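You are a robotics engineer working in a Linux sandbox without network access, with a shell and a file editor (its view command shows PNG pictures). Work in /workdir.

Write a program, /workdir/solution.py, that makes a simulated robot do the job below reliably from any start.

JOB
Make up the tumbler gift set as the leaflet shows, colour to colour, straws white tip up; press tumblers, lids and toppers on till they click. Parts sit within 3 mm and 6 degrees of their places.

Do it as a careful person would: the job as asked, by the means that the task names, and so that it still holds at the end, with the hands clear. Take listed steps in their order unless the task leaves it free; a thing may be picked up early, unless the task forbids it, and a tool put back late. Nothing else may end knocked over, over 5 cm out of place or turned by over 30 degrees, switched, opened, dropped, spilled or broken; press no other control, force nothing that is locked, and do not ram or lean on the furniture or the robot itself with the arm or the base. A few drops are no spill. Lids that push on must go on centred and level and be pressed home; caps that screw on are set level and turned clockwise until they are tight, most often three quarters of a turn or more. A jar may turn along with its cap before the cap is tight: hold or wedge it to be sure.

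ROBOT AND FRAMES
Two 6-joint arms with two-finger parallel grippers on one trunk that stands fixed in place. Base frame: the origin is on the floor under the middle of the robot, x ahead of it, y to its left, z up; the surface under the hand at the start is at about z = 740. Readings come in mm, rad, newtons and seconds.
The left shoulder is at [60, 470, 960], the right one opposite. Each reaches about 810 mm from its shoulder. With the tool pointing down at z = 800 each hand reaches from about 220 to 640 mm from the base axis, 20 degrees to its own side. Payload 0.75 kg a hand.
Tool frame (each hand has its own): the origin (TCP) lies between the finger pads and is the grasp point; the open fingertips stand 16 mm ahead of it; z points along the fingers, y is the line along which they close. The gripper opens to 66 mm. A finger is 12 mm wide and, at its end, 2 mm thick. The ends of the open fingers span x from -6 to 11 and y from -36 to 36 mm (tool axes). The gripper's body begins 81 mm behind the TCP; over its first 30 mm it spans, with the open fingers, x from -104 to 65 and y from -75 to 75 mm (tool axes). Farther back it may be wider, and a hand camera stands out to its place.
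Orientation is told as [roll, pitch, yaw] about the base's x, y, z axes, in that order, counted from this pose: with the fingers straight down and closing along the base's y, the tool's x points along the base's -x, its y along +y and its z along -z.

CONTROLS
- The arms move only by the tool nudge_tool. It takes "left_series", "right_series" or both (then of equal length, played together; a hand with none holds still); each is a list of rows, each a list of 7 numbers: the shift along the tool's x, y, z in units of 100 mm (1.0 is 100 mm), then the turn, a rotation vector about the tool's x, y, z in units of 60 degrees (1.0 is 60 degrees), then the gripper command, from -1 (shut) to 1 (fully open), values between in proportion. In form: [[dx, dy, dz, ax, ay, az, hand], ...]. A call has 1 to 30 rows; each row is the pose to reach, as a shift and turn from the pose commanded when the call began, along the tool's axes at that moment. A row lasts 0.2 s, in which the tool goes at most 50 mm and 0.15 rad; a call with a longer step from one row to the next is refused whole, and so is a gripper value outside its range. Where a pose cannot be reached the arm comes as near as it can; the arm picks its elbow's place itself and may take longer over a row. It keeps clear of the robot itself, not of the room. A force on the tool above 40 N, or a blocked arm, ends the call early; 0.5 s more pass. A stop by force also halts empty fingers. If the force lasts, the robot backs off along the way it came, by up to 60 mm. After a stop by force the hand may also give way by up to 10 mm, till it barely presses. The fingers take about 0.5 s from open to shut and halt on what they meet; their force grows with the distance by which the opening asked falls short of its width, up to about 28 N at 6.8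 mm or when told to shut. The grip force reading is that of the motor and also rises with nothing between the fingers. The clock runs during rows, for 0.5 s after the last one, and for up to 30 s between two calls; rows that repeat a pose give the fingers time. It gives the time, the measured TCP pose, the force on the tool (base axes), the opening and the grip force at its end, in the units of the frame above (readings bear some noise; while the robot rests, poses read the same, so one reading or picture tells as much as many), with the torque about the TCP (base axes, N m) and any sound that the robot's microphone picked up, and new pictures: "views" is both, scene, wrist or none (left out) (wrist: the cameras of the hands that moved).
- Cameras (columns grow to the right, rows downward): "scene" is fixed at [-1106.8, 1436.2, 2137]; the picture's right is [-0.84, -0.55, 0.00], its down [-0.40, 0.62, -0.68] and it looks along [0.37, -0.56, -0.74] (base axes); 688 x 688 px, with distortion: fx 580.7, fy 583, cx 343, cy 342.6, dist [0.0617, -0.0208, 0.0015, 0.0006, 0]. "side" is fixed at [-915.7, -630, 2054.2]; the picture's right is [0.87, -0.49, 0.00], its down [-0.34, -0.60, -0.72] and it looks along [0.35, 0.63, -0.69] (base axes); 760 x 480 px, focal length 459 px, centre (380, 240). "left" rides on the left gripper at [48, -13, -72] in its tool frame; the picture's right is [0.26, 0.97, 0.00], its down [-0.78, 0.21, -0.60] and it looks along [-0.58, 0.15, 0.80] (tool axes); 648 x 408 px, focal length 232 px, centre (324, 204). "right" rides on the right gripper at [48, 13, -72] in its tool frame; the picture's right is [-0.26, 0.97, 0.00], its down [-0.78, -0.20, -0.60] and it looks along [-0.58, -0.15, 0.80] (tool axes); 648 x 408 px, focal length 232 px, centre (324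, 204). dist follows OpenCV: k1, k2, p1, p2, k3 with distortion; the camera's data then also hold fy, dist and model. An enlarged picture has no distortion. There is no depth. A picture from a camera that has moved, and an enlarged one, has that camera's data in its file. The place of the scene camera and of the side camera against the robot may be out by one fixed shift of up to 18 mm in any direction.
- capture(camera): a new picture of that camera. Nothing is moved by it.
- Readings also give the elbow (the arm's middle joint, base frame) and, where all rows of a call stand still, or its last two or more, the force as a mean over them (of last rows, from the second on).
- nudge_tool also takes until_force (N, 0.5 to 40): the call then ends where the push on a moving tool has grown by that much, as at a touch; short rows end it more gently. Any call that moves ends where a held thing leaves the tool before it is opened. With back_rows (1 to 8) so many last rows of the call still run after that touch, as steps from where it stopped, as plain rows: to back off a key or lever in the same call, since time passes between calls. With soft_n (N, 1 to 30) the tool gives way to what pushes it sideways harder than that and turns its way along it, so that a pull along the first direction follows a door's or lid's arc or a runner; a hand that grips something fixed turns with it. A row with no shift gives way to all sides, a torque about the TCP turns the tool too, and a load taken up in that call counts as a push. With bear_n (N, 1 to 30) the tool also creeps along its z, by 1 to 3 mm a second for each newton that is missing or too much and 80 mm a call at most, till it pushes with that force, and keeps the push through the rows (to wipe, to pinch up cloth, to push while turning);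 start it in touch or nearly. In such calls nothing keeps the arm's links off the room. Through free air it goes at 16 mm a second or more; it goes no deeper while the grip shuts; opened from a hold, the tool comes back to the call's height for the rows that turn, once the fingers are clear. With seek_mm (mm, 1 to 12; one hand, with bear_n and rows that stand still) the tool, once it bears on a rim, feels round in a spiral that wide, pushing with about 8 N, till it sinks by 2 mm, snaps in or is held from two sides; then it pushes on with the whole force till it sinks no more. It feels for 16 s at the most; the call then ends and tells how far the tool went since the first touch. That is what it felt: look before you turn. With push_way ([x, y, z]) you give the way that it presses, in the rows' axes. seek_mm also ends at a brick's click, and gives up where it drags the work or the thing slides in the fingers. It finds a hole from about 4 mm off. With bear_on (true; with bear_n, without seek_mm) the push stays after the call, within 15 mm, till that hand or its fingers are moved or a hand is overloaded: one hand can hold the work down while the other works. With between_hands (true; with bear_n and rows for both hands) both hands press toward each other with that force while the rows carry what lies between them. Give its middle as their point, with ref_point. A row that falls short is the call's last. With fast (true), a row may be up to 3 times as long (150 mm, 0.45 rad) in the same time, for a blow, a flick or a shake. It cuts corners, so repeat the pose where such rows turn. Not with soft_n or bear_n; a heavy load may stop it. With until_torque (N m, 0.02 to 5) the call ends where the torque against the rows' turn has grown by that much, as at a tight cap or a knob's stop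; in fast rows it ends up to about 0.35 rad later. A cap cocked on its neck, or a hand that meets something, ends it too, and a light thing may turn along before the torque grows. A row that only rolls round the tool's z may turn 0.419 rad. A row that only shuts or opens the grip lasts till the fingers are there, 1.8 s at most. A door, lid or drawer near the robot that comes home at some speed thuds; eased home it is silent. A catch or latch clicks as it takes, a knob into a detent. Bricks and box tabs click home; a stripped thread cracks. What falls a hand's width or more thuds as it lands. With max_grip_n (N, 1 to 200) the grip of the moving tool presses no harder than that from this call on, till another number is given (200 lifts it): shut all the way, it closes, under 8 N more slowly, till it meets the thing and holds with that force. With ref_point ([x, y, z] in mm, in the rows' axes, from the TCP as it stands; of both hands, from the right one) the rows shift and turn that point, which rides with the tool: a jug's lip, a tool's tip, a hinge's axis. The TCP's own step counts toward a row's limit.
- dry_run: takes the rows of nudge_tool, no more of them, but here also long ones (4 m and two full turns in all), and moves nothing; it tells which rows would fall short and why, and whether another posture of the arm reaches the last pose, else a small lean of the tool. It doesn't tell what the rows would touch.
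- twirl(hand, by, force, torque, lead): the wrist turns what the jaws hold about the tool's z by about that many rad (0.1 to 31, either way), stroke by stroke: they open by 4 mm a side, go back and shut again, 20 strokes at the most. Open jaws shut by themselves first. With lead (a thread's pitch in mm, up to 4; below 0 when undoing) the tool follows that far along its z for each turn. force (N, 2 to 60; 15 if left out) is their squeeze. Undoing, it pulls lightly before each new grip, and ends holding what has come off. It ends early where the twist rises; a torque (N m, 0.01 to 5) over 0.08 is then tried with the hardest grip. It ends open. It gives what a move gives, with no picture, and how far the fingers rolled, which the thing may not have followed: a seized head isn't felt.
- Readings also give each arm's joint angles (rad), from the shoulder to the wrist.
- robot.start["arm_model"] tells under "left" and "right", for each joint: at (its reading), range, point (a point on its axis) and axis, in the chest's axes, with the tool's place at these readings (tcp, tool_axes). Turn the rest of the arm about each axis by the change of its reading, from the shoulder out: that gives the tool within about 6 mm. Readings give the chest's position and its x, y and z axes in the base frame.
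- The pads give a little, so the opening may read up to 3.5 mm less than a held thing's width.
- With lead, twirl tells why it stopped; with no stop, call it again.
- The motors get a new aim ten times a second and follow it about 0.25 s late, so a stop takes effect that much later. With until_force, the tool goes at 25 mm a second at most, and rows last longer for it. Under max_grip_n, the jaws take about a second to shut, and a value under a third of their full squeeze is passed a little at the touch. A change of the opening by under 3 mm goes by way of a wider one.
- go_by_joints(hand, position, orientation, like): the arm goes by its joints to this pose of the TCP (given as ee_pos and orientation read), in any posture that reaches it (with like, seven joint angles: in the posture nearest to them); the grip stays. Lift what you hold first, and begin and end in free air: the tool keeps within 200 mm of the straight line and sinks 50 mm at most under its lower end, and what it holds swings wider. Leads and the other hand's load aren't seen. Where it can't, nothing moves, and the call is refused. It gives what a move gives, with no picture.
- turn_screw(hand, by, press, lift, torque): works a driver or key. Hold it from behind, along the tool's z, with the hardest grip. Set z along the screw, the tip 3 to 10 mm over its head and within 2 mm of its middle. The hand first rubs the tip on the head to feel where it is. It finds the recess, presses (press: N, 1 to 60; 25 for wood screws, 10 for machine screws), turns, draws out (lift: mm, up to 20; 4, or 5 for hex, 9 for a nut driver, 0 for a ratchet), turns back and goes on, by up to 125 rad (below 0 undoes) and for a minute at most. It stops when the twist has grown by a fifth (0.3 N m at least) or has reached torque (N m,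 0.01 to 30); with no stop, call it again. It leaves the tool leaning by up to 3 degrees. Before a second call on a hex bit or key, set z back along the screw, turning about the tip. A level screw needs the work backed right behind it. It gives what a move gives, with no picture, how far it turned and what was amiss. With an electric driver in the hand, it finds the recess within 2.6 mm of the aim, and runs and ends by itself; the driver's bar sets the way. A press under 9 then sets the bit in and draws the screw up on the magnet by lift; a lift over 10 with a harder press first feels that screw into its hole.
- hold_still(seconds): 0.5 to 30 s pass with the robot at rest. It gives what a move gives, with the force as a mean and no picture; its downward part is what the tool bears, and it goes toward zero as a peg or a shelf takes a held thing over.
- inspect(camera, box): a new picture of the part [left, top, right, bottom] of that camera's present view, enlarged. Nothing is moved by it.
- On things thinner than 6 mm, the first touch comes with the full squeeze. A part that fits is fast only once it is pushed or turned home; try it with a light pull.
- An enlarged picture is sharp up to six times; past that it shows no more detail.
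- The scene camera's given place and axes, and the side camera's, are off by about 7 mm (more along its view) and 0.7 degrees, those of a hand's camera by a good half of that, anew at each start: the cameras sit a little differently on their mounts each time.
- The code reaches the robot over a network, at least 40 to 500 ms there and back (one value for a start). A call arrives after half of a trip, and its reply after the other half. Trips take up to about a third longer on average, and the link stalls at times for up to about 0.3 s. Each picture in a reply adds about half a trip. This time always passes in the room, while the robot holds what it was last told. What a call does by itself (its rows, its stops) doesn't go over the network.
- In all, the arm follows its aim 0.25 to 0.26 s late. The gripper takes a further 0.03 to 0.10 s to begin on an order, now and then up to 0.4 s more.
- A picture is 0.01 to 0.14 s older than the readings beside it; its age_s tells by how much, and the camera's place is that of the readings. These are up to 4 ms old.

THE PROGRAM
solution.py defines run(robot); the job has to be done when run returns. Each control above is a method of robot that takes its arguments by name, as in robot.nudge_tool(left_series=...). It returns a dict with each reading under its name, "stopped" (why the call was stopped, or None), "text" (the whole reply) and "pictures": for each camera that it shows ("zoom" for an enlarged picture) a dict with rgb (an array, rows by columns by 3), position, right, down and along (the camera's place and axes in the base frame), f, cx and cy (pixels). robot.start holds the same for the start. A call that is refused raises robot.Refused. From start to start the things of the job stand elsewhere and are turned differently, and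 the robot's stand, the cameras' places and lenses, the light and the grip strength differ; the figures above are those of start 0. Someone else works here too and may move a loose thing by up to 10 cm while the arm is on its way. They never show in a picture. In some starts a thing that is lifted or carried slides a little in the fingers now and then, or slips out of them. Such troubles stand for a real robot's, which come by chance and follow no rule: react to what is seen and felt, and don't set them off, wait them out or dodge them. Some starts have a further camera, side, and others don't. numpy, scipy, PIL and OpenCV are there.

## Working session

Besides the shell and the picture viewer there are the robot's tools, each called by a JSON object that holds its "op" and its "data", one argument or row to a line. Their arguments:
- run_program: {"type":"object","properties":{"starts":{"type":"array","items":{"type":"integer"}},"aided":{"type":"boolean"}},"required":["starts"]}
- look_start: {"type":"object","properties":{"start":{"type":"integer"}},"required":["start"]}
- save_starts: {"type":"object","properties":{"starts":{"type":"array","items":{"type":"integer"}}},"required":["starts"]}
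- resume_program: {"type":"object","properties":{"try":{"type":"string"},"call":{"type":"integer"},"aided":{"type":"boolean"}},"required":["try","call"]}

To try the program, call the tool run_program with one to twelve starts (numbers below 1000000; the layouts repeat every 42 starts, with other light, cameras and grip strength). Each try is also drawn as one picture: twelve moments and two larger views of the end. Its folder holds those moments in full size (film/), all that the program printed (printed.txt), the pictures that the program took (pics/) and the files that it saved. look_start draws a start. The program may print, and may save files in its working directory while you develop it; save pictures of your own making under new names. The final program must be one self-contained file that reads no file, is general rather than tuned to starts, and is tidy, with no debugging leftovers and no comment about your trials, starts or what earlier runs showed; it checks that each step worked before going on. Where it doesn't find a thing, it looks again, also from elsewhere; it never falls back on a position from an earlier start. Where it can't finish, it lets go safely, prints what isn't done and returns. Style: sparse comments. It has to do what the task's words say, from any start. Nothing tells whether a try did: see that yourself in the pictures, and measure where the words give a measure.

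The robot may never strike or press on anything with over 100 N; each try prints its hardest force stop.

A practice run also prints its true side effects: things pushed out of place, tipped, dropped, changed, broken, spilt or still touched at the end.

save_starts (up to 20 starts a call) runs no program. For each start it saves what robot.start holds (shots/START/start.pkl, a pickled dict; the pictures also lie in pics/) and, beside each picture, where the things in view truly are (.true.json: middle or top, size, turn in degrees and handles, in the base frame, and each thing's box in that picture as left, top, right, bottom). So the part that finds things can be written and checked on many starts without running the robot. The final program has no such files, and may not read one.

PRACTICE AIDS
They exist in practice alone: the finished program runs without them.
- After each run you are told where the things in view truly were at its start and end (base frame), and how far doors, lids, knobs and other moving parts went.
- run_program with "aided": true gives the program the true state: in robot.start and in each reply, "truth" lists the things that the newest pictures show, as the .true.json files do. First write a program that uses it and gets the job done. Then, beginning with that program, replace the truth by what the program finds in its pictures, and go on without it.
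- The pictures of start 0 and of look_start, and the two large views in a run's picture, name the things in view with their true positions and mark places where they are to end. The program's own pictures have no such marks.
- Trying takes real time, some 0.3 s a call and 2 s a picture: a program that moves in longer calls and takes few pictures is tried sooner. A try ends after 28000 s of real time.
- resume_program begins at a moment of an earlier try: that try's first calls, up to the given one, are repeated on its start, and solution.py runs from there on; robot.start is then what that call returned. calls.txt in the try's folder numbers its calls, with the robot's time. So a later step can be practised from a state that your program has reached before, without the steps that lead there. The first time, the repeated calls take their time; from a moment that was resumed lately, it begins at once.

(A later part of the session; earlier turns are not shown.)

```bash
cd /workdir; cat dev/src/2_vision.py
```

```text
# ---------------------------------------------------------------- the parts

COLOURS = ('pink', 'teal', 'purple')
HUES = {'pink': (326, 21), 'teal': (177, 19), 'purple': (259, 22), 'wood': (26, 13), 'yellow': (49, 12)}
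RING_PITCH = 86.0

# A part is a stack of tubes about its axis, told from the middle of its underside.
Piece = namedtuple('Piece', 'paint bore radius foot top bevel_foot bevel_top x', defaults=(0.0, 0.0, 0.0))


def pieces_of(kind, colour):
    if kind == 'stand':
        return [Piece(c, 31.2, 35.3, 22, 30, x=RING_PITCH * (i - 1)) for i, c in enumerate(colour)]
    return {
        'boot': [Piece(colour, 0, 30, 0, 26, 1.5, 0.9)],
        'tumbler': [Piece('swirl', 0, 26.75, 0, 126.7, 1.5), Piece('plain', 24.6, 26.6, 126.7, 130),
                    Piece('mouth', 0, 23.6, 128.9, 129)],
        'lid': [Piece(colour, 0, 27, 8.4, 18), Piece('hidden', 0, 23.3, 0, 8.4)],
        'socket': [Piece('hidden', 5, 8, 0, 30)],
        'straw': [Piece(colour, 0, 4, 0, 145), Piece('plain', 0, 4, 145, 165)],
        'topper': [Piece(colour, 0, 8.2, 0, 12.6, 0.3), Piece(colour, 0, 11.4, 12.6, 22, 0.9, 3.4),
                   Piece('yellow', 0, 3.7, 22, 24.3, 0, 1.0)],
    }[kind]


class Thing:
    def __init__(self, kind, colour, index):
        self.kind, self.colour = kind, colour
        self.slot = slice(index, index + 6)
        self.pieces = pieces_of(kind, colour)
        self.height = max(piece.top for piece in self.pieces)
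        self.radius = max(piece.radius for piece in self.pieces)
        self.p = self.R = None
        self.holder = None
        self.seated = False

    def __str__(self):
        return self.kind if self.kind == 'stand' else f'{self.colour} {self.kind}'


def piece_outline(piece, eye, spacing):
    """Points and outward normals of a piece's silhouette, seen from `eye` in the part's frame."""
    r, a, b = piece.radius, piece.bevel_foot, piece.bevel_top
    bore = piece.bore * (piece.paint in COLOURS)
    corners = [(bore, piece.foot), (r - a, piece.foot), (r, piece.foot + a), (r, piece.top - b), (r - b, piece.top)]
    corners += [(bore + 1.5, piece.top), (bore, piece.top - 1.5)] if bore else [(0, piece.top)]
    corners = np.array(list(dict.fromkeys(corners)), float)
    faces = unit((np.roll(corners, -1, 0) - corners)[:, ::-1] * [1, -1])
    centre = np.array([piece.x, 0, 0])
    eye = eye - centre
    angles = np.linspace(0, 2 * np.pi, int(np.clip(2 * np.pi * r / spacing, 16, 72)), endpoint=False)
    radial = np.stack([np.cos(angles), np.sin(angles), 0 * angles], 1)
    points, normals = [], []
    for i, (reach, z) in enumerate(corners):
        if reach > 0:
            ring = reach * radial + z * UP
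            before, after = (f[0] * radial + f[1] * UP for f in (faces[i - 1], faces[i]))
            s, t = ((eye - ring) * before).sum(1), ((eye - ring) * after).sum(1)
            points.append(ring[s * t < 0])
            normals.append((before * abs(t)[:, None] + after * abs(s)[:, None])[s * t < 0])
    length = piece.top - b - piece.foot - a
    if norm(eye[:2]) > r + 1 and length > 2:
        count = int(np.clip(length / spacing, 1, 30))
        heights = piece.foot + a + (np.arange(count) + 0.5) * length / count
        for way in (1, -1):
            angle = np.arctan2(eye[1], eye[0]) + way * np.arccos(r / norm(eye[:2]))
            out = np.array([np.cos(angle), np.sin(angle), 0])
            points.append(r * out + np.outer(heights, UP))
            normals.append(np.tile(out, (count, 1)))
    return np.concatenate(points) + centre, unit(np.concatenate(normals))


def first_hits(eye, rays, tubes, skip=None):
    """Index of the tube that each ray meets first, or -1."""
    centre = np.array([p + R[:, 0] * piece.x for _, piece, p, R in tubes])
    axis = np.array([R[:, 2] for *_, R in tubes])
    bore, radius, foot, top = np.array([piece[1:5] for _, piece, *_ in tubes], float).T
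    offset = eye - centre
    height, climb = (offset * axis).sum(1), rays @ axis.T + 1e-12
    a, b = 1 - climb ** 2 + 1e-12, rays @ offset.T - height * climb
    c = (offset ** 2).sum(1) - height ** 2
    ends = (foot - height) / climb, (top - height) / climb
    with np.errstate(invalid='ignore'):
        outer, inner = (np.sqrt(b * b - a * (c - r ** 2)) for r in (radius, bore))
        enter = np.maximum(np.minimum(*ends), (-b - outer) / a)
        leave = np.minimum(np.maximum(*ends), (-b + outer) / a)
        enter = np.where(abs(enter * a + b) < inner, (-b + inner) / a, enter)
        enter = np.where((enter < leave) & (enter > 0) & (np.arange(len(tubes)) != skip), enter, np.inf)
    return np.where(np.isfinite(enter.min(1)), enter.argmin(1), -1)


# ---------------------------------------------------------------- pictures


def tint(image, colour):
    a = image[..., 0] - (image[..., 1] + image[..., 2]) / 2
    b = (image[..., 1] - image[..., 2]) * 0.866
    chroma = np.hypot(a, b)
    hue, width = HUES[colour]
    off = abs((np.arctan2(b, a) / DEG - hue + 180) % 360 - 180)
    return ramp(off, 1.3 * width, 0.7 * width) * ramp(chroma / (image.max(-1) + 1), 0.15, 0.3) * ramp(chroma, 6, 14)


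def white_balance(rgb):
    image = rgb.astype(np.float32)
    high, low = image.max(2), image.min(2)
    grey = image[(high > 90) & (high < 245) & (high - low < 0.25 * high)]
    if len(grey) < 500:
        return np.ones(3, np.float32)
    return 1 / np.median(grey / grey.mean(1, keepdims=True), 0)


def sample(image, uv):
    uv = uv.astype(np.float32)
    return cv2.remap(image, uv[..., 0], uv[..., 1], cv2.INTER_LINEAR, borderMode=cv2.BORDER_REPLICATE)


class View:
    """A hand camera's picture. The filter keeps its place p and axes R up to date."""

    def __init__(self, arm, picture):
        self.arm, self.q = arm, arm.q.copy()
        self.image = picture['rgb'].astype(np.float32) * arm.balance
        self.f = picture['f']
        self.centre = np.array([picture['cx'], picture['cy']]) - 0.5
        self.p = self.R = self.free = None
        self.tints = {}

    def tint(self, colour):
        if colour not in self.tints:
            self.tints[colour] = tint(cv2.GaussianBlur(self.image, (0, 0), 0.7), colour).astype(np.float32)
        return self.tints[colour]

    def field(self, paint, colour, scale):
        """A picture that is high where the paint shows."""
        if paint == 'mouth':
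            return -5 * np.log(self.image.mean(2) + 15)
        if paint == 'swirl':
            size = 2 * int(5 * scale) + 3
            return cv2.morphologyEx(self.tint(colour), cv2.MORPH_CLOSE, np.ones((size, size), np.uint8))
        return self.tint(paint)

    def depth(self, points):
        return (points - self.p) @ self.R[:, 2]

    def project(self, points):
        d = (points - self.p) @ self.R
        return self.centre + self.f * d[..., :2] / np.maximum(d[..., 2:], 1)

    def mask(self, hulls):
        """Mark as hidden what is dark and lies where the hands should be."""
        hands = np.zeros(self.image.shape[:2], np.uint8)
        for hull in hulls:
            if self.depth(hull).max() > 10:
                corners = np.clip(self.project(hull), -20000, 20000).astype(np.int32)
                cv2.fillConvexPoly(hands, cv2.convexHull(corners), 1)
        smooth = cv2.blur(self.image, (3, 3))
        hidden = cv2.dilate(hands, np.ones((5, 5))) & (smooth.max(2) < 85) & (np.ptp(smooth, axis=2) < 40)
        hidden[[0, -1]] = hidden[:, [0, -1]] = 1
        self.free = 1 - cv2.dilate(hidden, np.ones((9, 9))).astype(np.float32)

    def read(self, picture, points):
        """The picture's values at points in space; zero outside it."""
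        uv = np.rint(np.clip(self.project(points), 0, np.array(picture.shape[1::-1]) - 1)).astype(int)
        return picture[uv[..., 1], uv[..., 0]] * self.free[uv[..., 1], uv[..., 0]] * (self.depth(points) > 20)

    def sees(self, points):
        return self.read(self.free, points) > 0

    def edges(self, uv, normal, paint, colour, window, scale):
        """Offsets along the normals to the best edge of that paint, and where one was found."""
        margin = int(max(7, 6.5 * scale))
        steps = np.arange(-round(2 * window) - margin, round(2 * window) + margin + 1) / 2
        lines = uv[:, None] + steps[:, None] * normal[:, None]
        tangent = (normal[:, ::-1] * [1, -1])[:, None]
        strip = sum(sample(self.image, lines + k * tangent) for k in (-1, 0, 1)) / 3
        change = 2 * np.gradient(strip, axis=1)
        rise = change.mean(2)
        whole = np.sqrt(((change - rise[..., None]) ** 2).sum(2) + 0.3 * rise ** 2)
        own = tint(strip, paint if paint in HUES else colour or 'wood')

        def at(values, *shifts):
            return np.max([values[:, margin + k:len(steps) - margin + k] for k in shifts], 0)

        def calm(way):
            return 1 / (1 + (at(whole, *way * np.arange(5, margin)) / 3.5) ** 2)

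        strength = np.maximum(at(rise, 0), 0) / 2 if paint == 'finger' else at(whole, 0)
        if paint in HUES:
            score = at(own, -3, -5) * at(1 - own, 5, 6)
        elif paint == 'finger':
            score = ramp(at(strip.max(2), -4), 80, 50)
        elif paint == 'mouth':
            score = 2 * calm(-1) * ramp(at(strip.max(2), -5), 160, 100)
        elif paint == 'swirl':
            score = 1.5 * calm(1) * (1 - at(own, 5))
        else:
            score = np.maximum(1.5 * calm(1), at(own, 5)) * (1 - at(own, -5))
        steps = steps[margin:-margin]
        score = score * strength * np.exp(-0.5 * (steps / window) ** 2)
        score[:, 1:-1] *= (strength[:, 1:-1] >= strength[:, 2:]) & (strength[:, 1:-1] >= strength[:, :-2])
        best, rows = score[:, 1:-1].argmax(1) + 1, np.arange(len(uv))
        a, b, c = (strength[rows, best + k] for k in (-1, 0, 1))
        return steps[best] + 0.25 * np.clip((a - c) / (a - 2 * b + c - 1e-6), -1, 1), score[rows, best] > 2.5

    def best_shift(self, uv, normal, field, spread, width):
        """The shift in the picture that puts `field` inside an outline and not outside it."""
        reach = min(3 * np.sqrt(np.linalg.eigvalsh(spread)[-1]) + 1, 60)
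        ticks = np.linspace(-reach, reach, 2 * int(min(reach, 20)) + 1)
        shifts = np.stack(np.meshgrid(ticks, ticks), -1).reshape(-1, 2)
        width = max(width, 0.6 * (ticks[1] - ticks[0]))
        field = cv2.GaussianBlur(field, (0, 0), 0.6 * width)
        points = uv + shifts[:, None]
        score = np.clip(sample(field, points - width * normal) - sample(field, points + width * normal), -1, 1).mean(1)
        unlikely = (shifts @ np.linalg.inv(spread + np.eye(2)) * shifts).sum(1)
        return shifts[(score - 0.008 * unlikely).argmax()]


# ---------------------------------------------------------------- the filter

ARM_SPREAD = np.r_[np.array([0.8, 0.8, 0.8, 2.5, 2.5, 3.0]) * DEG, np.array([0.1, 0.15, 0.4, 0.4]) * DEG,
                   4, 4, 4, [0.25 * DEG] * 3, [0.9] * 3, [0.18 * DEG] * 3]
OFFSET, FLEX, MOUNT, DRIFT = slice(0, 6), slice(6, 10), slice(10, 16), slice(16, 22)

Outline = namedtuple('Outline', 'paint points normals')
Fit = namedtuple('Fit', 'seen share surprise')


def matches(fit):
    return fit.seen >= 8 and fit.share > 0.45 and fit.surprise < 40


class World:
    """Each arm's joint offsets, flex, camera mount and drift, and the pose of every thing."""

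    def __init__(self, arms):
        self.arms = arms
        self.things = []
        self.x = np.zeros(2 * len(ARM_SPREAD))
        self.P = np.diag(np.tile(ARM_SPREAD, 2) ** 2)
        self.drifted_at = {arm: arm.q for arm in arms}

    def add(self, kind, colour):
        thing = Thing(kind, colour, len(self.x))
        self.x, self.P = np.pad(self.x, (0, 6)), np.pad(self.P, (0, 6))
        self.things.append(thing)
        return thing

    def known(self):
        return [thing for thing in self.things if thing.p is not None]

    def part(self, arm, which):
        start = self.arms.index(arm) * len(ARM_SPREAD)
        return slice(start + which.start, start + which.stop)

    def bend(self, arm, q):
        load = gravity(arm.side, q)
        return self.x[self.part(arm, OFFSET)] + load * np.pad(self.x[self.part(arm, FLEX)], 1)

    def chain(self, arm, q):
        """Where the arm truly is when its joints read q."""
        chain = forward(arm.side, q + self.bend(arm, q))
        drift = self.x[self.part(arm, DRIFT)]
        return chain._replace(p=chain.p + drift[:3], R=rotation(drift[3:]) @ chain.R)

    def tool(self, arm):
        return self.chain(arm, arm.q)[:2]

    def joints(self, arm, p, R):
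        """The readings at which the tool truly has this pose."""
        drift = self.x[self.part(arm, DRIFT)]
        true = inverse(arm.side, p - drift[:3], rotation(-drift[3:]) @ R)
        return true - self.bend(arm, true - self.bend(arm, true))

    def camera(self, arm, q):
        p, R = self.chain(arm, q)[:2]
        place, axes = camera_mount(arm.side)
        mount = self.x[self.part(arm, MOUNT)]
        return p + R @ (place + mount[:3]), R @ rotation(mount[3:]) @ axes

    def local(self, thing):
        change = self.x[thing.slot]
        return thing.p + change[:3], rotation(change[3:]) @ thing.R

    def pose(self, thing):
        p, R = self.local(thing)
        if thing.holder:
            at, axes = self.tool(thing.holder)
            return at + axes @ p, axes @ R
        return p, R

    def point(self, thing, height):
        p, R = self.pose(thing)
        return p + R[:, 2] * height

    def put(self, thing, p, R, spread, holder=None, pivot=0.0):
        """Start a thing's estimate afresh, in the base frame or in the holder's tool frame."""
        thing.p, thing.R, thing.holder = np.array(p, float), R, holder
        self.x[thing.slot] = self.P[thing.slot] = self.P[:, thing.slot] = 0
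        self.loosen(thing, spread, pivot)

    def tie(self, thing, base, p, spread):
        """Stand a thing upright at p, with an estimate that follows that of its base."""
        self.put(thing, p, np.eye(3), spread)
        follow = carried(np.eye(6), p - self.pose(base)[0])
        self.P[thing.slot] += follow @ self.P[base.slot]
        self.P[:, thing.slot] += self.P[:, base.slot] @ follow.T

    def forget(self, thing):
        thing.p, thing.holder, thing.seated = None, None, False

    def loosen(self, thing, spread, pivot=0.0):
        twists = carried(np.diag(np.array(spread, float) * [1, 1, 1, DEG, DEG, DEG]), -pivot * thing.R[:, 2])
        self.P[thing.slot, thing.slot] += twists @ twists.T

    def drift(self, arm, q, at_least=0.0):
        """The part of the arm's error that no model holds is renewed as the arm moves."""
        before, now = forward(arm.side, self.drifted_at[arm]), forward(arm.side, q)
        way = norm(now.p - before.p) + 200 * norm(rotvec(now.R @ before.R.T))
        keep = np.exp(-max(way + 4, at_least) / 250)
        part = self.part(arm, DRIFT)
        self.x[part] *= keep
        self.P[part] *= keep
        self.P[:, part] *= keep
        self.P[part, part] += np.diag(ARM_SPREAD[DRIFT] ** 2) * (1 - keep ** 2)
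        self.drifted_at[arm] = q

    def hand_twists(self, arm, q, point):
        chain = self.chain(arm, q)
        joints = np.vstack([levers(arm.side, chain, point).T, chain.axes.T])
        twists = np.zeros((6, len(self.x)))
        twists[:, self.part(arm, OFFSET)] = joints
        twists[:, self.part(arm, FLEX)] = (joints * gravity(arm.side, q))[:, 1:5]
        twists[:, self.part(arm, DRIFT)] = carried(np.eye(6), point - chain.p)
        return twists, np.kron(np.eye(2), chain.R)

    def thing_twists(self, thing, point):
        twists, turned = np.zeros((6, len(self.x))), np.eye(6)
        if thing.holder:
            twists, turned = self.hand_twists(thing.holder, thing.holder.q, point)
        twists[:, thing.slot] = carried(turned, point - self.pose(thing)[0])
        return twists

    def twists(self, view, thing, point):
        """How a thing (None: the camera's own fingers) moves against the camera with the state."""
        twists, turned = self.hand_twists(view.arm, view.q, point)
        twists = self.thing_twists(thing, point) - twists if thing else 0 * twists
        twists[:, self.part(view.arm, MOUNT)] = -carried(turned, point - view.p)
        return twists

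    def doubt(self, thing, base, point):
        """Size and heading of the greatest level uncertainty between two things at a point."""
        twists = (self.thing_twists(thing, point) - self.thing_twists(base, point))[:2]
        sizes, ways = np.linalg.eigh(twists @ self.P @ twists.T)
        return np.sqrt(sizes[1]), np.arctan2(ways[1, 1], ways[0, 1])

    def aim(self, view):
        view.p, view.R = self.camera(view.arm, view.q)

    def view(self, arm, picture):
        view = View(arm, picture)
        self.aim(view)
        hulls = []
        for other in self.arms:
            chain = self.chain(other, other.q)
            parts = finger_hulls(other.gap)
            if other is not arm:
                parts += [np.array(list(itertools.product(*block))) for block in hand_blocks(other.side)]
                parts = [part + 4 * np.sign(part - part.mean(0)) for part in parts]
            hulls += [chain.p + part @ chain.R.T for part in parts]
        view.mask(hulls)
        return view

    def outlines(self, view, thing):
        """The stretches of a thing's silhouette that nothing hides and that stand out."""
        tubes = [(other, piece, *pose) for other in self.known() for pose in [self.pose(other)]
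                 for piece in other.pieces]
        shades = np.array([other.colour if piece.paint == 'swirl' else piece.paint
                           for other, piece, *_ in tubes] + [''])
        found = []
        for i, (other, piece, p, R) in enumerate(tubes):
            if other is not thing or piece.paint == 'hidden':
                continue
            pixel = max(view.depth(p + R @ [piece.x, 0, (piece.foot + piece.top) / 2]), 40) / view.f
            if piece.paint == 'plain' and pixel > 0.8 or piece.radius < 3 * pixel:
                continue
            points, normals = piece_outline(piece, (view.p - p) @ R, 5 * pixel)
            points, normals = p + points @ R.T, normals @ R.T
            inner = first_hits(view.p, unit(points - normals - view.p), tubes)
            outer = first_hits(view.p, unit(points + max(1.5, 3 * pixel) * normals - view.p), tubes,
                               None if piece.bore else i)
            keep = view.sees(points) & (inner == i) & (shades[outer] != shades[i])
            if piece.paint == 'swirl':
                keep &= (shades[outer] != 'plain') & (shades[outer] != 'mouth')
            if keep.any():
                found.append(Outline(piece.paint, points[keep], normals[keep]))
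        return found

    def finger_outlines(self, view):
        p, R = self.chain(view.arm, view.q)[:2]
        found = []
        for (a, b, out), way in itertools.product(FINGER_EDGES, (1, -1)):
            a, b = (p + R @ ((np.array(end) + [0, view.arm.gap / 2, 0]) * [1, way, 1]) for end in (a, b))
            normal = unit(np.cross(a - view.p, b - view.p))
            normal *= np.sign(normal @ R @ (np.array(out) * [1, way, 1]))
            found.append(Outline('finger', a + np.outer(np.linspace(0.12, 0.88, 8), b - a), np.tile(normal, (8, 1))))
        return found

    def fit(self, view, thing, keep=True):
        """Fit a thing's outline to a picture; a fit that matches updates the filter."""
        before = self.x.copy()
        result, update = Fit(0, 0.0, 0.0), None
        for window in (None, 4, 2.5, 2):
            self.aim(view)
            outlines = self.outlines(view, thing) if thing else self.finger_outlines(view)
            seen = sum(len(o.points) for o in outlines)
            if seen < 6:
                result = Fit(seen, 0.0, 0.0)
                break
            origin = self.pose(thing)[0] if thing else view.p
            twists = self.twists(view, thing, origin)
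            spread = twists @ self.P @ twists.T
            rows = self.edge_rows(view, thing, outlines, origin, spread, window)
            if rows is None:
                continue
            information, pull, share = solve_edges(rows, spread, twists @ (self.x - before))
            gain = np.linalg.inv(np.eye(6) + information @ spread)
            self.x = before + self.P @ twists.T @ gain @ pull
            result = Fit(seen, share, gain @ pull @ spread @ gain @ pull)
            update = self.P @ twists.T, gain @ information
        if keep and matches(result):
            self.P = self.P - update[0] @ update[1] @ update[0].T
            self.P = (self.P + self.P.T) / 2
        else:
            self.x = before
        self.aim(view)
        return result

    def edge_rows(self, view, thing, outlines, origin, spread, window):
        """For each outline: offsets in pixels, their gradients, validity and pixels per mm."""
        rows = []
        if not window and any(o.paint == 'mouth' and len(o.points) > 25 for o in outlines):
            outlines = [o for o in outlines if o.paint == 'mouth']
        for paint, points, normals in outlines:
            uv, normal = view.project(points), unit((normals @ view.R)[:, :2])
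            d = (points - view.p) @ view.R
            scale = view.f / np.median(d[:, 2])
            slope = np.c_[normal, -(normal * d[:, :2]).sum(1) / d[:, 2]] * view.f / d[:, 2:] @ view.R.T
            gradient = np.c_[slope, np.cross(points - origin, slope)]
            if window:
                offsets, found = view.edges(uv, normal, paint, thing and thing.colour,
                                            window * max(1, scale / 2.5), scale)
            elif paint in COLOURS + ('swirl', 'mouth') and len(uv) >= 6:
                across = scale * view.R[:, :2].T @ carried(np.eye(6), points.mean(0) - origin)[:3]
                shift = view.best_shift(uv, normal, view.field(paint, thing.colour, scale),
                                        across @ spread @ across.T, 1.2 if thing.kind == 'stand' else 2.0)
                offsets, found, scale = normal @ shift, np.ones(len(uv), bool), 2 * scale + 6
            else:
                continue
            rows.append((offsets, gradient, found, scale))
        return rows or None

    def find_mount(self, view):
        """Place the camera on its hand by the edges of the open fingers."""
        ticks = np.arange(-14, 14.1, 1.5)
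        shifts = np.array(list(itertools.product(ticks, repeat=3)))
        R = self.chain(view.arm, view.q).R
        dark = cv2.GaussianBlur(ramp(view.image.max(2), 95, 55).astype(np.float32), (0, 0), 1.5)
        score = -0.013 * (shifts ** 2).sum(1)
        for _, points, normals in self.finger_outlines(view):
            uv, normal = view.project(points - (shifts @ R.T)[:, None]), unit((normals @ view.R)[:, :2])
            score += (sample(dark, uv - 3 * normal) - sample(dark, uv + 3 * normal)).sum(1)
        self.x[self.part(view.arm, MOUNT)][:3] += shifts[score.argmax()]
        return matches(self.fit(view, None))


def solve_edges(rows, spread, moved):
    """Robustly boil edge offsets down to information on the relative pose.

    Each outline may be a little off as a whole and a little fat or thin.
    """
    offsets, gradient, found = (np.concatenate([row[k] for row in rows]) for k in range(3))
    group = np.concatenate([np.full(len(row[0]), i) for i, row in enumerate(rows)])
    scales = np.array([row[3] for row in rows])
    slack = np.c_[0.12 * gradient[:, :3], (0.25 + 0.08 * scales)[group]]
    slack = (slack[:, None] * np.eye(len(rows))[group][..., None]).reshape(len(group), -1)
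    design, wanted = np.c_[gradient, slack], offsets + gradient @ moved
    tolerance = np.maximum(0.9, 0.3 * scales)[group]
    base = found / (0.55 * tolerance) ** 2 / np.maximum(1, np.bincount(group) / 14)[group]
    misfit = offsets / 2
    for _ in range(4):
        weight = base / (1 + (misfit / tolerance) ** 2) ** 2
        square, pull = design.T @ (design * weight[:, None]), design.T @ (weight * wanted)
        loose = np.linalg.inv(square[6:, 6:] + np.eye(slack.shape[1]))
        information = square[:6, :6] - square[:6, 6:] @ loose @ square[6:, :6]
        firm = pull[:6] - square[:6, 6:] @ loose @ pull[6:]
        step = spread @ np.linalg.solve(np.eye(6) + information @ spread, firm)
        misfit = wanted - design @ np.r_[step, loose @ (pull[6:] - square[6:, :6] @ step)]
    return information, firm, (found & (abs(misfit) < tolerance)).mean()
```

```bash
cd /workdir; cat dev/src/3_find.py dev/src/4_motion.py
```

```text
# ---------------------------------------------------------------- finding things

CELL = 3.0
GROUND = np.stack(np.meshgrid(np.arange(252, 828, CELL), np.arange(-660, 780, CELL), TABLE + 2, indexing='ij'), -1)[:, :, 0]


def arcs(radius, heights, start, stop, count):
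    angles = np.linspace(start, stop, count) * DEG
    return [(radius * np.cos(a), radius * np.sin(a), z) for a in angles for z in heights]


def drum(radius, foot, top):
    return (arcs(radius, [foot + 3], -60, 60, 5) + arcs(radius - 3, [top], 90, 270, 5) + [(radius / 2, 0, top)],
            arcs(radius + 3.5, [foot - 1], -80, 80, 5) + arcs(radius + 3.5, [top], 100, 260, 5))


# Points that show a standing part's colour and points that do not; x is towards the camera.
PROBES = {
    'ring': (arcs(33.5, [27], 0, 330, 12), arcs(19, [21], 0, 300, 6) + arcs(43, [21], -90, 90, 5)),
    'boot': drum(30, 0, 26),
    'lid': drum(27, 8, 18),
    'topper': drum(10, 3, 20),
    'tumbler': (arcs(26.5, [15, 45, 75, 110], -50, 50, 3),
                arcs(33, [0], -50, 50, 3) + arcs(33, [30, 70, 110], -90, 90, 2) + arcs(18, [130], -60, 60, 3)),
    'straw': (arcs(1, range(40, 141, 20), 0, 0, 1), arcs(9, range(40, 141, 25), -90, 90, 2) + [(0, 0, 160), (7, 0, 10)]),
}


def evidence(view, kind, colour):
    """For each spot of the table: how well the part would fit the picture there, and how well it is seen."""
    inside, outside = (np.array(points, float) for points in PROBES[kind])
    field = view.field('swirl' if kind == 'tumbler' else colour, colour, 0.7)
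    around = 1 - field
    if kind == 'ring':
        field, around = cv2.dilate(field, np.ones((3, 3))), view.tint('wood')
    middle = GROUND + UP * inside[:, 2].mean()
    weight = view.sees(middle) * np.minimum(300 / norm(middle - view.p), 1) ** 2
    likely = (view.read(view.tint('wood') if kind == 'ring' else cv2.dilate(field, np.ones((9, 9))), middle) > 0.3)
    spots = GROUND[likely][:, None]
    turned = np.swapaxes(spin(2, bearing(view.p - spots[:, 0])), 1, 2)
    shares = []
    for picture, points in ((field, inside), (around, outside)):
        points = spots + points @ turned
        seen = view.sees(points).sum(1)
        shares.append(view.read(picture, points).sum(1) / np.maximum(seen, 0.7 * points.shape[1]))
        weight[likely] *= seen / points.shape[1]
    score = np.zeros(weight.shape, np.float32)
    score[likely] = np.maximum(shares[0] + shares[1] - 1, 0)
    return score, weight


def votes(views, kind, colour):
    total, weights = 0, 0.25
    for view in views:
        score, weight = evidence(view, kind, colour)
        weight = cv2.blur(weight, (3, 3))
        total += weight * (0.8 * cv2.dilate(score, np.ones((3, 3))) + 0.2 * cv2.blur(score, (3, 3)))
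        weights += weight
    return total / weights


def peaks(field, count):
    found, field = [], field.copy()
    for _ in range(count):
        at = np.unravel_index(field.argmax(), field.shape)
        found.append((field[at], GROUND[at]))
        field[norm(GROUND - GROUND[at]) < 30] = 0
    return found


def find_stand(view):
    """Score, colours in order, middle and yaw of the best row of three rings in a picture."""
    rings = {colour: peaks(cv2.blur(evidence(view, 'ring', colour)[0], (3, 3)), 2) for colour in COLOURS}
    best = 0.0, None, None, None
    for k in range(3):
        colours = COLOURS[k:] + COLOURS[:k]
        for (a, first), (b, middle), (c, last) in itertools.product(*(rings[colour] for colour in colours)):
            askew = norm((first + last) / 2 - middle) / 20 + abs(norm(last - first) - 2 * RING_PITCH) / 70
            score = (a * b * c) ** (1 / 3) * (1 - askew ** 2)
            if score > best[0]:
                best = score, colours, (first + middle + last) / 3, bearing(last - first)
    return best


class Terrain:
    """Whatever else is on the table, as heights over a grid."""

    STEP = 2 * CELL
    SPOTS = GROUND[::2, ::2]
    LEVELS = TABLE + 2 + STEP * np.arange(75)

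    def __init__(self, heights, bare):
        self.heights, self.bare = heights, bare
        solid = self.LEVELS <= heights[..., None]
        self.distances = self.STEP * (ndimage.distance_transform_edt(~solid) - ndimage.distance_transform_edt(solid))

    def clearance(self, points):
        cells = np.moveaxis(points - self.SPOTS[0, 0], -1, 0) / self.STEP
        beside = np.maximum(-cells[0], 0) * self.STEP
        return ndimage.map_coordinates(self.distances, cells, order=1, mode='nearest') + beside - self.STEP / 2

    @classmethod
    def unseen(cls):
        return cls(np.where(cls.SPOTS[..., 0] > 620, TABLE + 320, TABLE + 190), np.zeros(cls.SPOTS.shape[:2], bool))
# ---------------------------------------------------------------- moving the soft arms

# A joint rests anywhere in a band about its command: it sags under load and sticks by friction.
GIVE = np.array([23.0, 2.8, 2.8, 18.0, 8.0, 18.0]) / 1000
STICK = np.array([3.8, 5.0, 6.0, 2.5, 3.0, 3.0]) / 1000
STICK_PER_LOAD = np.array([0.0, 1.2, 0.0, 0.0, 0.0, 0.0]) / 1000
STIFFNESS = np.array([43.0, 265.0, 227.0, 10.0, 37.0, 10.0])
OPEN = 66.0


class Mishap(Exception):
    """A step did not work; the job takes stock and tries again."""


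class Arm:
    def __init__(self, name, start):
        self.name, self.side = name, -1 if name == 'left' else 1
        self.balance = white_balance(start['pictures'][name]['rgb'])
        self.read(start)
        self.command = self.q.copy()
        self.in_step = False
        self.jaws = OPEN
        self.payload = 0.0
        self.trim = np.zeros((2, 6))
        self.body = block_points(self.side)

    def read(self, reply):
        coarse = np.array(reply[self.name + '_joint angles'], float)[[0, 1, 3, 4, 5, 6]]
        R = Rotation.from_euler('xyz', reply[self.name + '_orientation']).as_matrix() @ DOWN
        fine = inverse(self.side, np.array(reply[self.name + '_ee_pos'], float), R)
        self.q = fine if abs(fine - coarse).max() < 0.02 else coarse
        self.gap = float(reply[self.name + '_finger_gap'])

    def aim_for(self, q, way):
        """The command that brings the joints to q when they go the given way (0: at rest)."""
        load = gravity(self.side, q, self.payload)
        half = STICK + STICK_PER_LOAD * abs(load) + (self.trim[1] - self.trim[0]) / 2
        return q - GIVE * load + self.trim.mean(0) + way * np.maximum(half, 0.001)

    def learn(self, q, way):
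        miss = np.clip(q - self.q, -0.012, 0.012)
        self.trim += miss * np.where(way == np.array([[-1], [1]]), 0.65, 0.15) * (way != 0)
        self.trim = np.clip(self.trim, -0.03, 0.03)


def eased(count):
    return (1 - np.cos(np.linspace(0, np.pi, count + 1)[1:])) / 2


def strides(side, path, reach, turn):
    """The length of each step of a joint path, as a share of the allowed shift or turn."""
    chain = forward(side, path)
    turns = norm(rotvec(np.swapaxes(chain.R[:-1], 1, 2) @ chain.R[1:]))
    return np.max([norm(np.diff(chain.p, axis=0)) / reach, turns / turn,
                   abs(np.diff(path, axis=0)).max(1) / (1.2 * turn)], 0)


def swept(side, a, b, reach=40.0):
    """Rows from a to b by the joints, starting and ending gently."""
    length = strides(side, np.linspace(a, b, 9), reach, 0.135).max() * 8
    count = int(length) + 3
    pace = np.minimum(np.minimum(np.arange(count) + 1, count - np.arange(count) - 0.5) / 2.5, 1)
    return a + np.outer(np.cumsum(pace) / pace.sum(), b - a)


class Driver:
    """Plays joint paths through the robot's Cartesian rows."""

    def __init__(self, robot):
        self.robot = robot
        self.arms = [Arm(name, robot.start) for name in ('left', 'right')]
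        self.clicked = False

    def call(self, control, **arguments):
        try:
            reply = getattr(self.robot, control)(**arguments)
        except self.robot.Refused as refusal:
            raise Mishap(f'{control} was refused: {refusal}')
        if 'left_ee_pos' in reply:
            for arm in self.arms:
                arm.read(reply)
        self.clicked |= 'click' in reply['text'].lower()
        return reply

    def play(self, arm, commands):
        path = np.vstack([arm.command, commands])
        parts = np.ceil(strides(arm.side, path, 47.0, 0.143) + 1e-6).astype(int)
        path = np.vstack([np.linspace(a, b, n + 1)[1:] for a, b, n in zip(path, path[1:], parts)])
        for chunk in np.array_split(path, (len(path) + 29) // 30):
            start, chain = forward(arm.side, arm.command), forward(arm.side, chunk)
            rows = np.c_[(chain.p - start.p) @ start.R / 100, rotvec(start.R.T @ chain.R) / (60 * DEG),
                         np.full(len(chunk), arm.jaws / 33 - 1)]
            reply = self.call('nudge_tool', **{arm.name + '_series': rows.tolist()})
            arm.command = chunk[-1]
            if reply['stopped'] or 'out of reach' in reply['text']:
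                arm.command, arm.in_step = arm.q.copy(), False
                raise Mishap(f'the {arm.name} arm was stopped: {reply["stopped"] or "out of reach"}')

    def follow(self, arm, path, free=True):
        """Bring the readings along a joint path, leading each joint by its friction."""
        steps = np.diff(np.vstack([arm.q, path]), axis=0)
        way = np.sign(steps) * (abs(steps).sum(0) > 0.0004) * (abs(steps) > 1e-6)
        commands = arm.aim_for(path, way)
        before = arm.q  #D
        self.play(arm, np.vstack([commands, commands[-1], arm.aim_for(path[-1], 0)]))
        DBG.servo(arm, before, path, way, commands, free)  #D
        if free:
            arm.learn(path[-1], way[-1])

    def jump(self, arm, q):
        """An absolute move, which also tells for certain what the arm is commanded to."""
        command = arm.aim_for(q, 0)
        chain = forward(arm.side, command)
        reply = self.call('go_by_joints', hand=arm.name, position=chain.p.tolist(),
                          orientation=Rotation.from_matrix(chain.R @ DOWN).as_euler('xyz').tolist(),
                          like=np.insert(command, 2, 0).tolist())
        arm.in_step = not reply['stopped']
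        arm.command = command if arm.in_step else arm.q.copy()

    def grip(self, arm, jaws, rows=3):
        arm.jaws = float(np.clip(jaws, 0, OPEN))
        self.play(arm, np.tile(arm.command, (rows, 1)))

    def push(self, arm, point, force):
        """Bear on something with this force at a point of the hand, then let the force go."""
        q = arm.q.copy()
        torque = levers(arm.side, forward(arm.side, q), point) @ force / 1000
        lead = arm.aim_for(q, np.tanh(torque / STIFFNESS / 0.004))
        shares = np.r_[0.2, 0.4, 0.6, 0.8, 1, 1, 1]
        self.play(arm, lead + np.outer(shares, torque / STIFFNESS))
        DBG.note('  pushed', arm.q - q, DBG.force(arm))  #D
        self.play(arm, np.linspace(arm.command, arm.aim_for(q, 0), 4)[1:])


# ---------------------------------------------------------------- keeping clear

# An upright box with rounded corners; a cylinder has no half sizes.
Block = namedtuple('Block', 'x y top radius yaw half_x half_y', defaults=(0.0, 0.0, 0.0))


def distances(points, blocks):
    """Distance of each point from the nearest block."""
    nearest = np.full(points.shape[:-1], np.inf)
    low, high = points.reshape(-1, 3).min(0), points.reshape(-1, 3).max(0)
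    for b in blocks:
        size = b.radius + np.hypot(b.half_x, b.half_y) + 70
        if low[2] > b.top + 70 or (low[:2] - size > b[:2]).any() or (high[:2] + size < b[:2]).any():
            continue
        local = abs((points[..., :2] - b[:2]) @ spin(2, b.yaw)[:2, :2])
        aside = norm(np.maximum(local - [b.half_x, b.half_y], 0)) - b.radius
        nearest = np.minimum(nearest, np.maximum(aside, points[..., 2] - b.top))
    return nearest


def placed(chain, points):
    return chain.p[..., None, :] + points @ np.swapaxes(chain.R, -1, -2)


def link_points(chain):
    """Centres of balls, 38 mm in radius, that cover the forearm."""
    shares = np.linspace(0, 1, 8)[:, None]
    return chain.wrist[..., None, :] * (1 - shares) + chain.elbow[..., None, :] * shares
```

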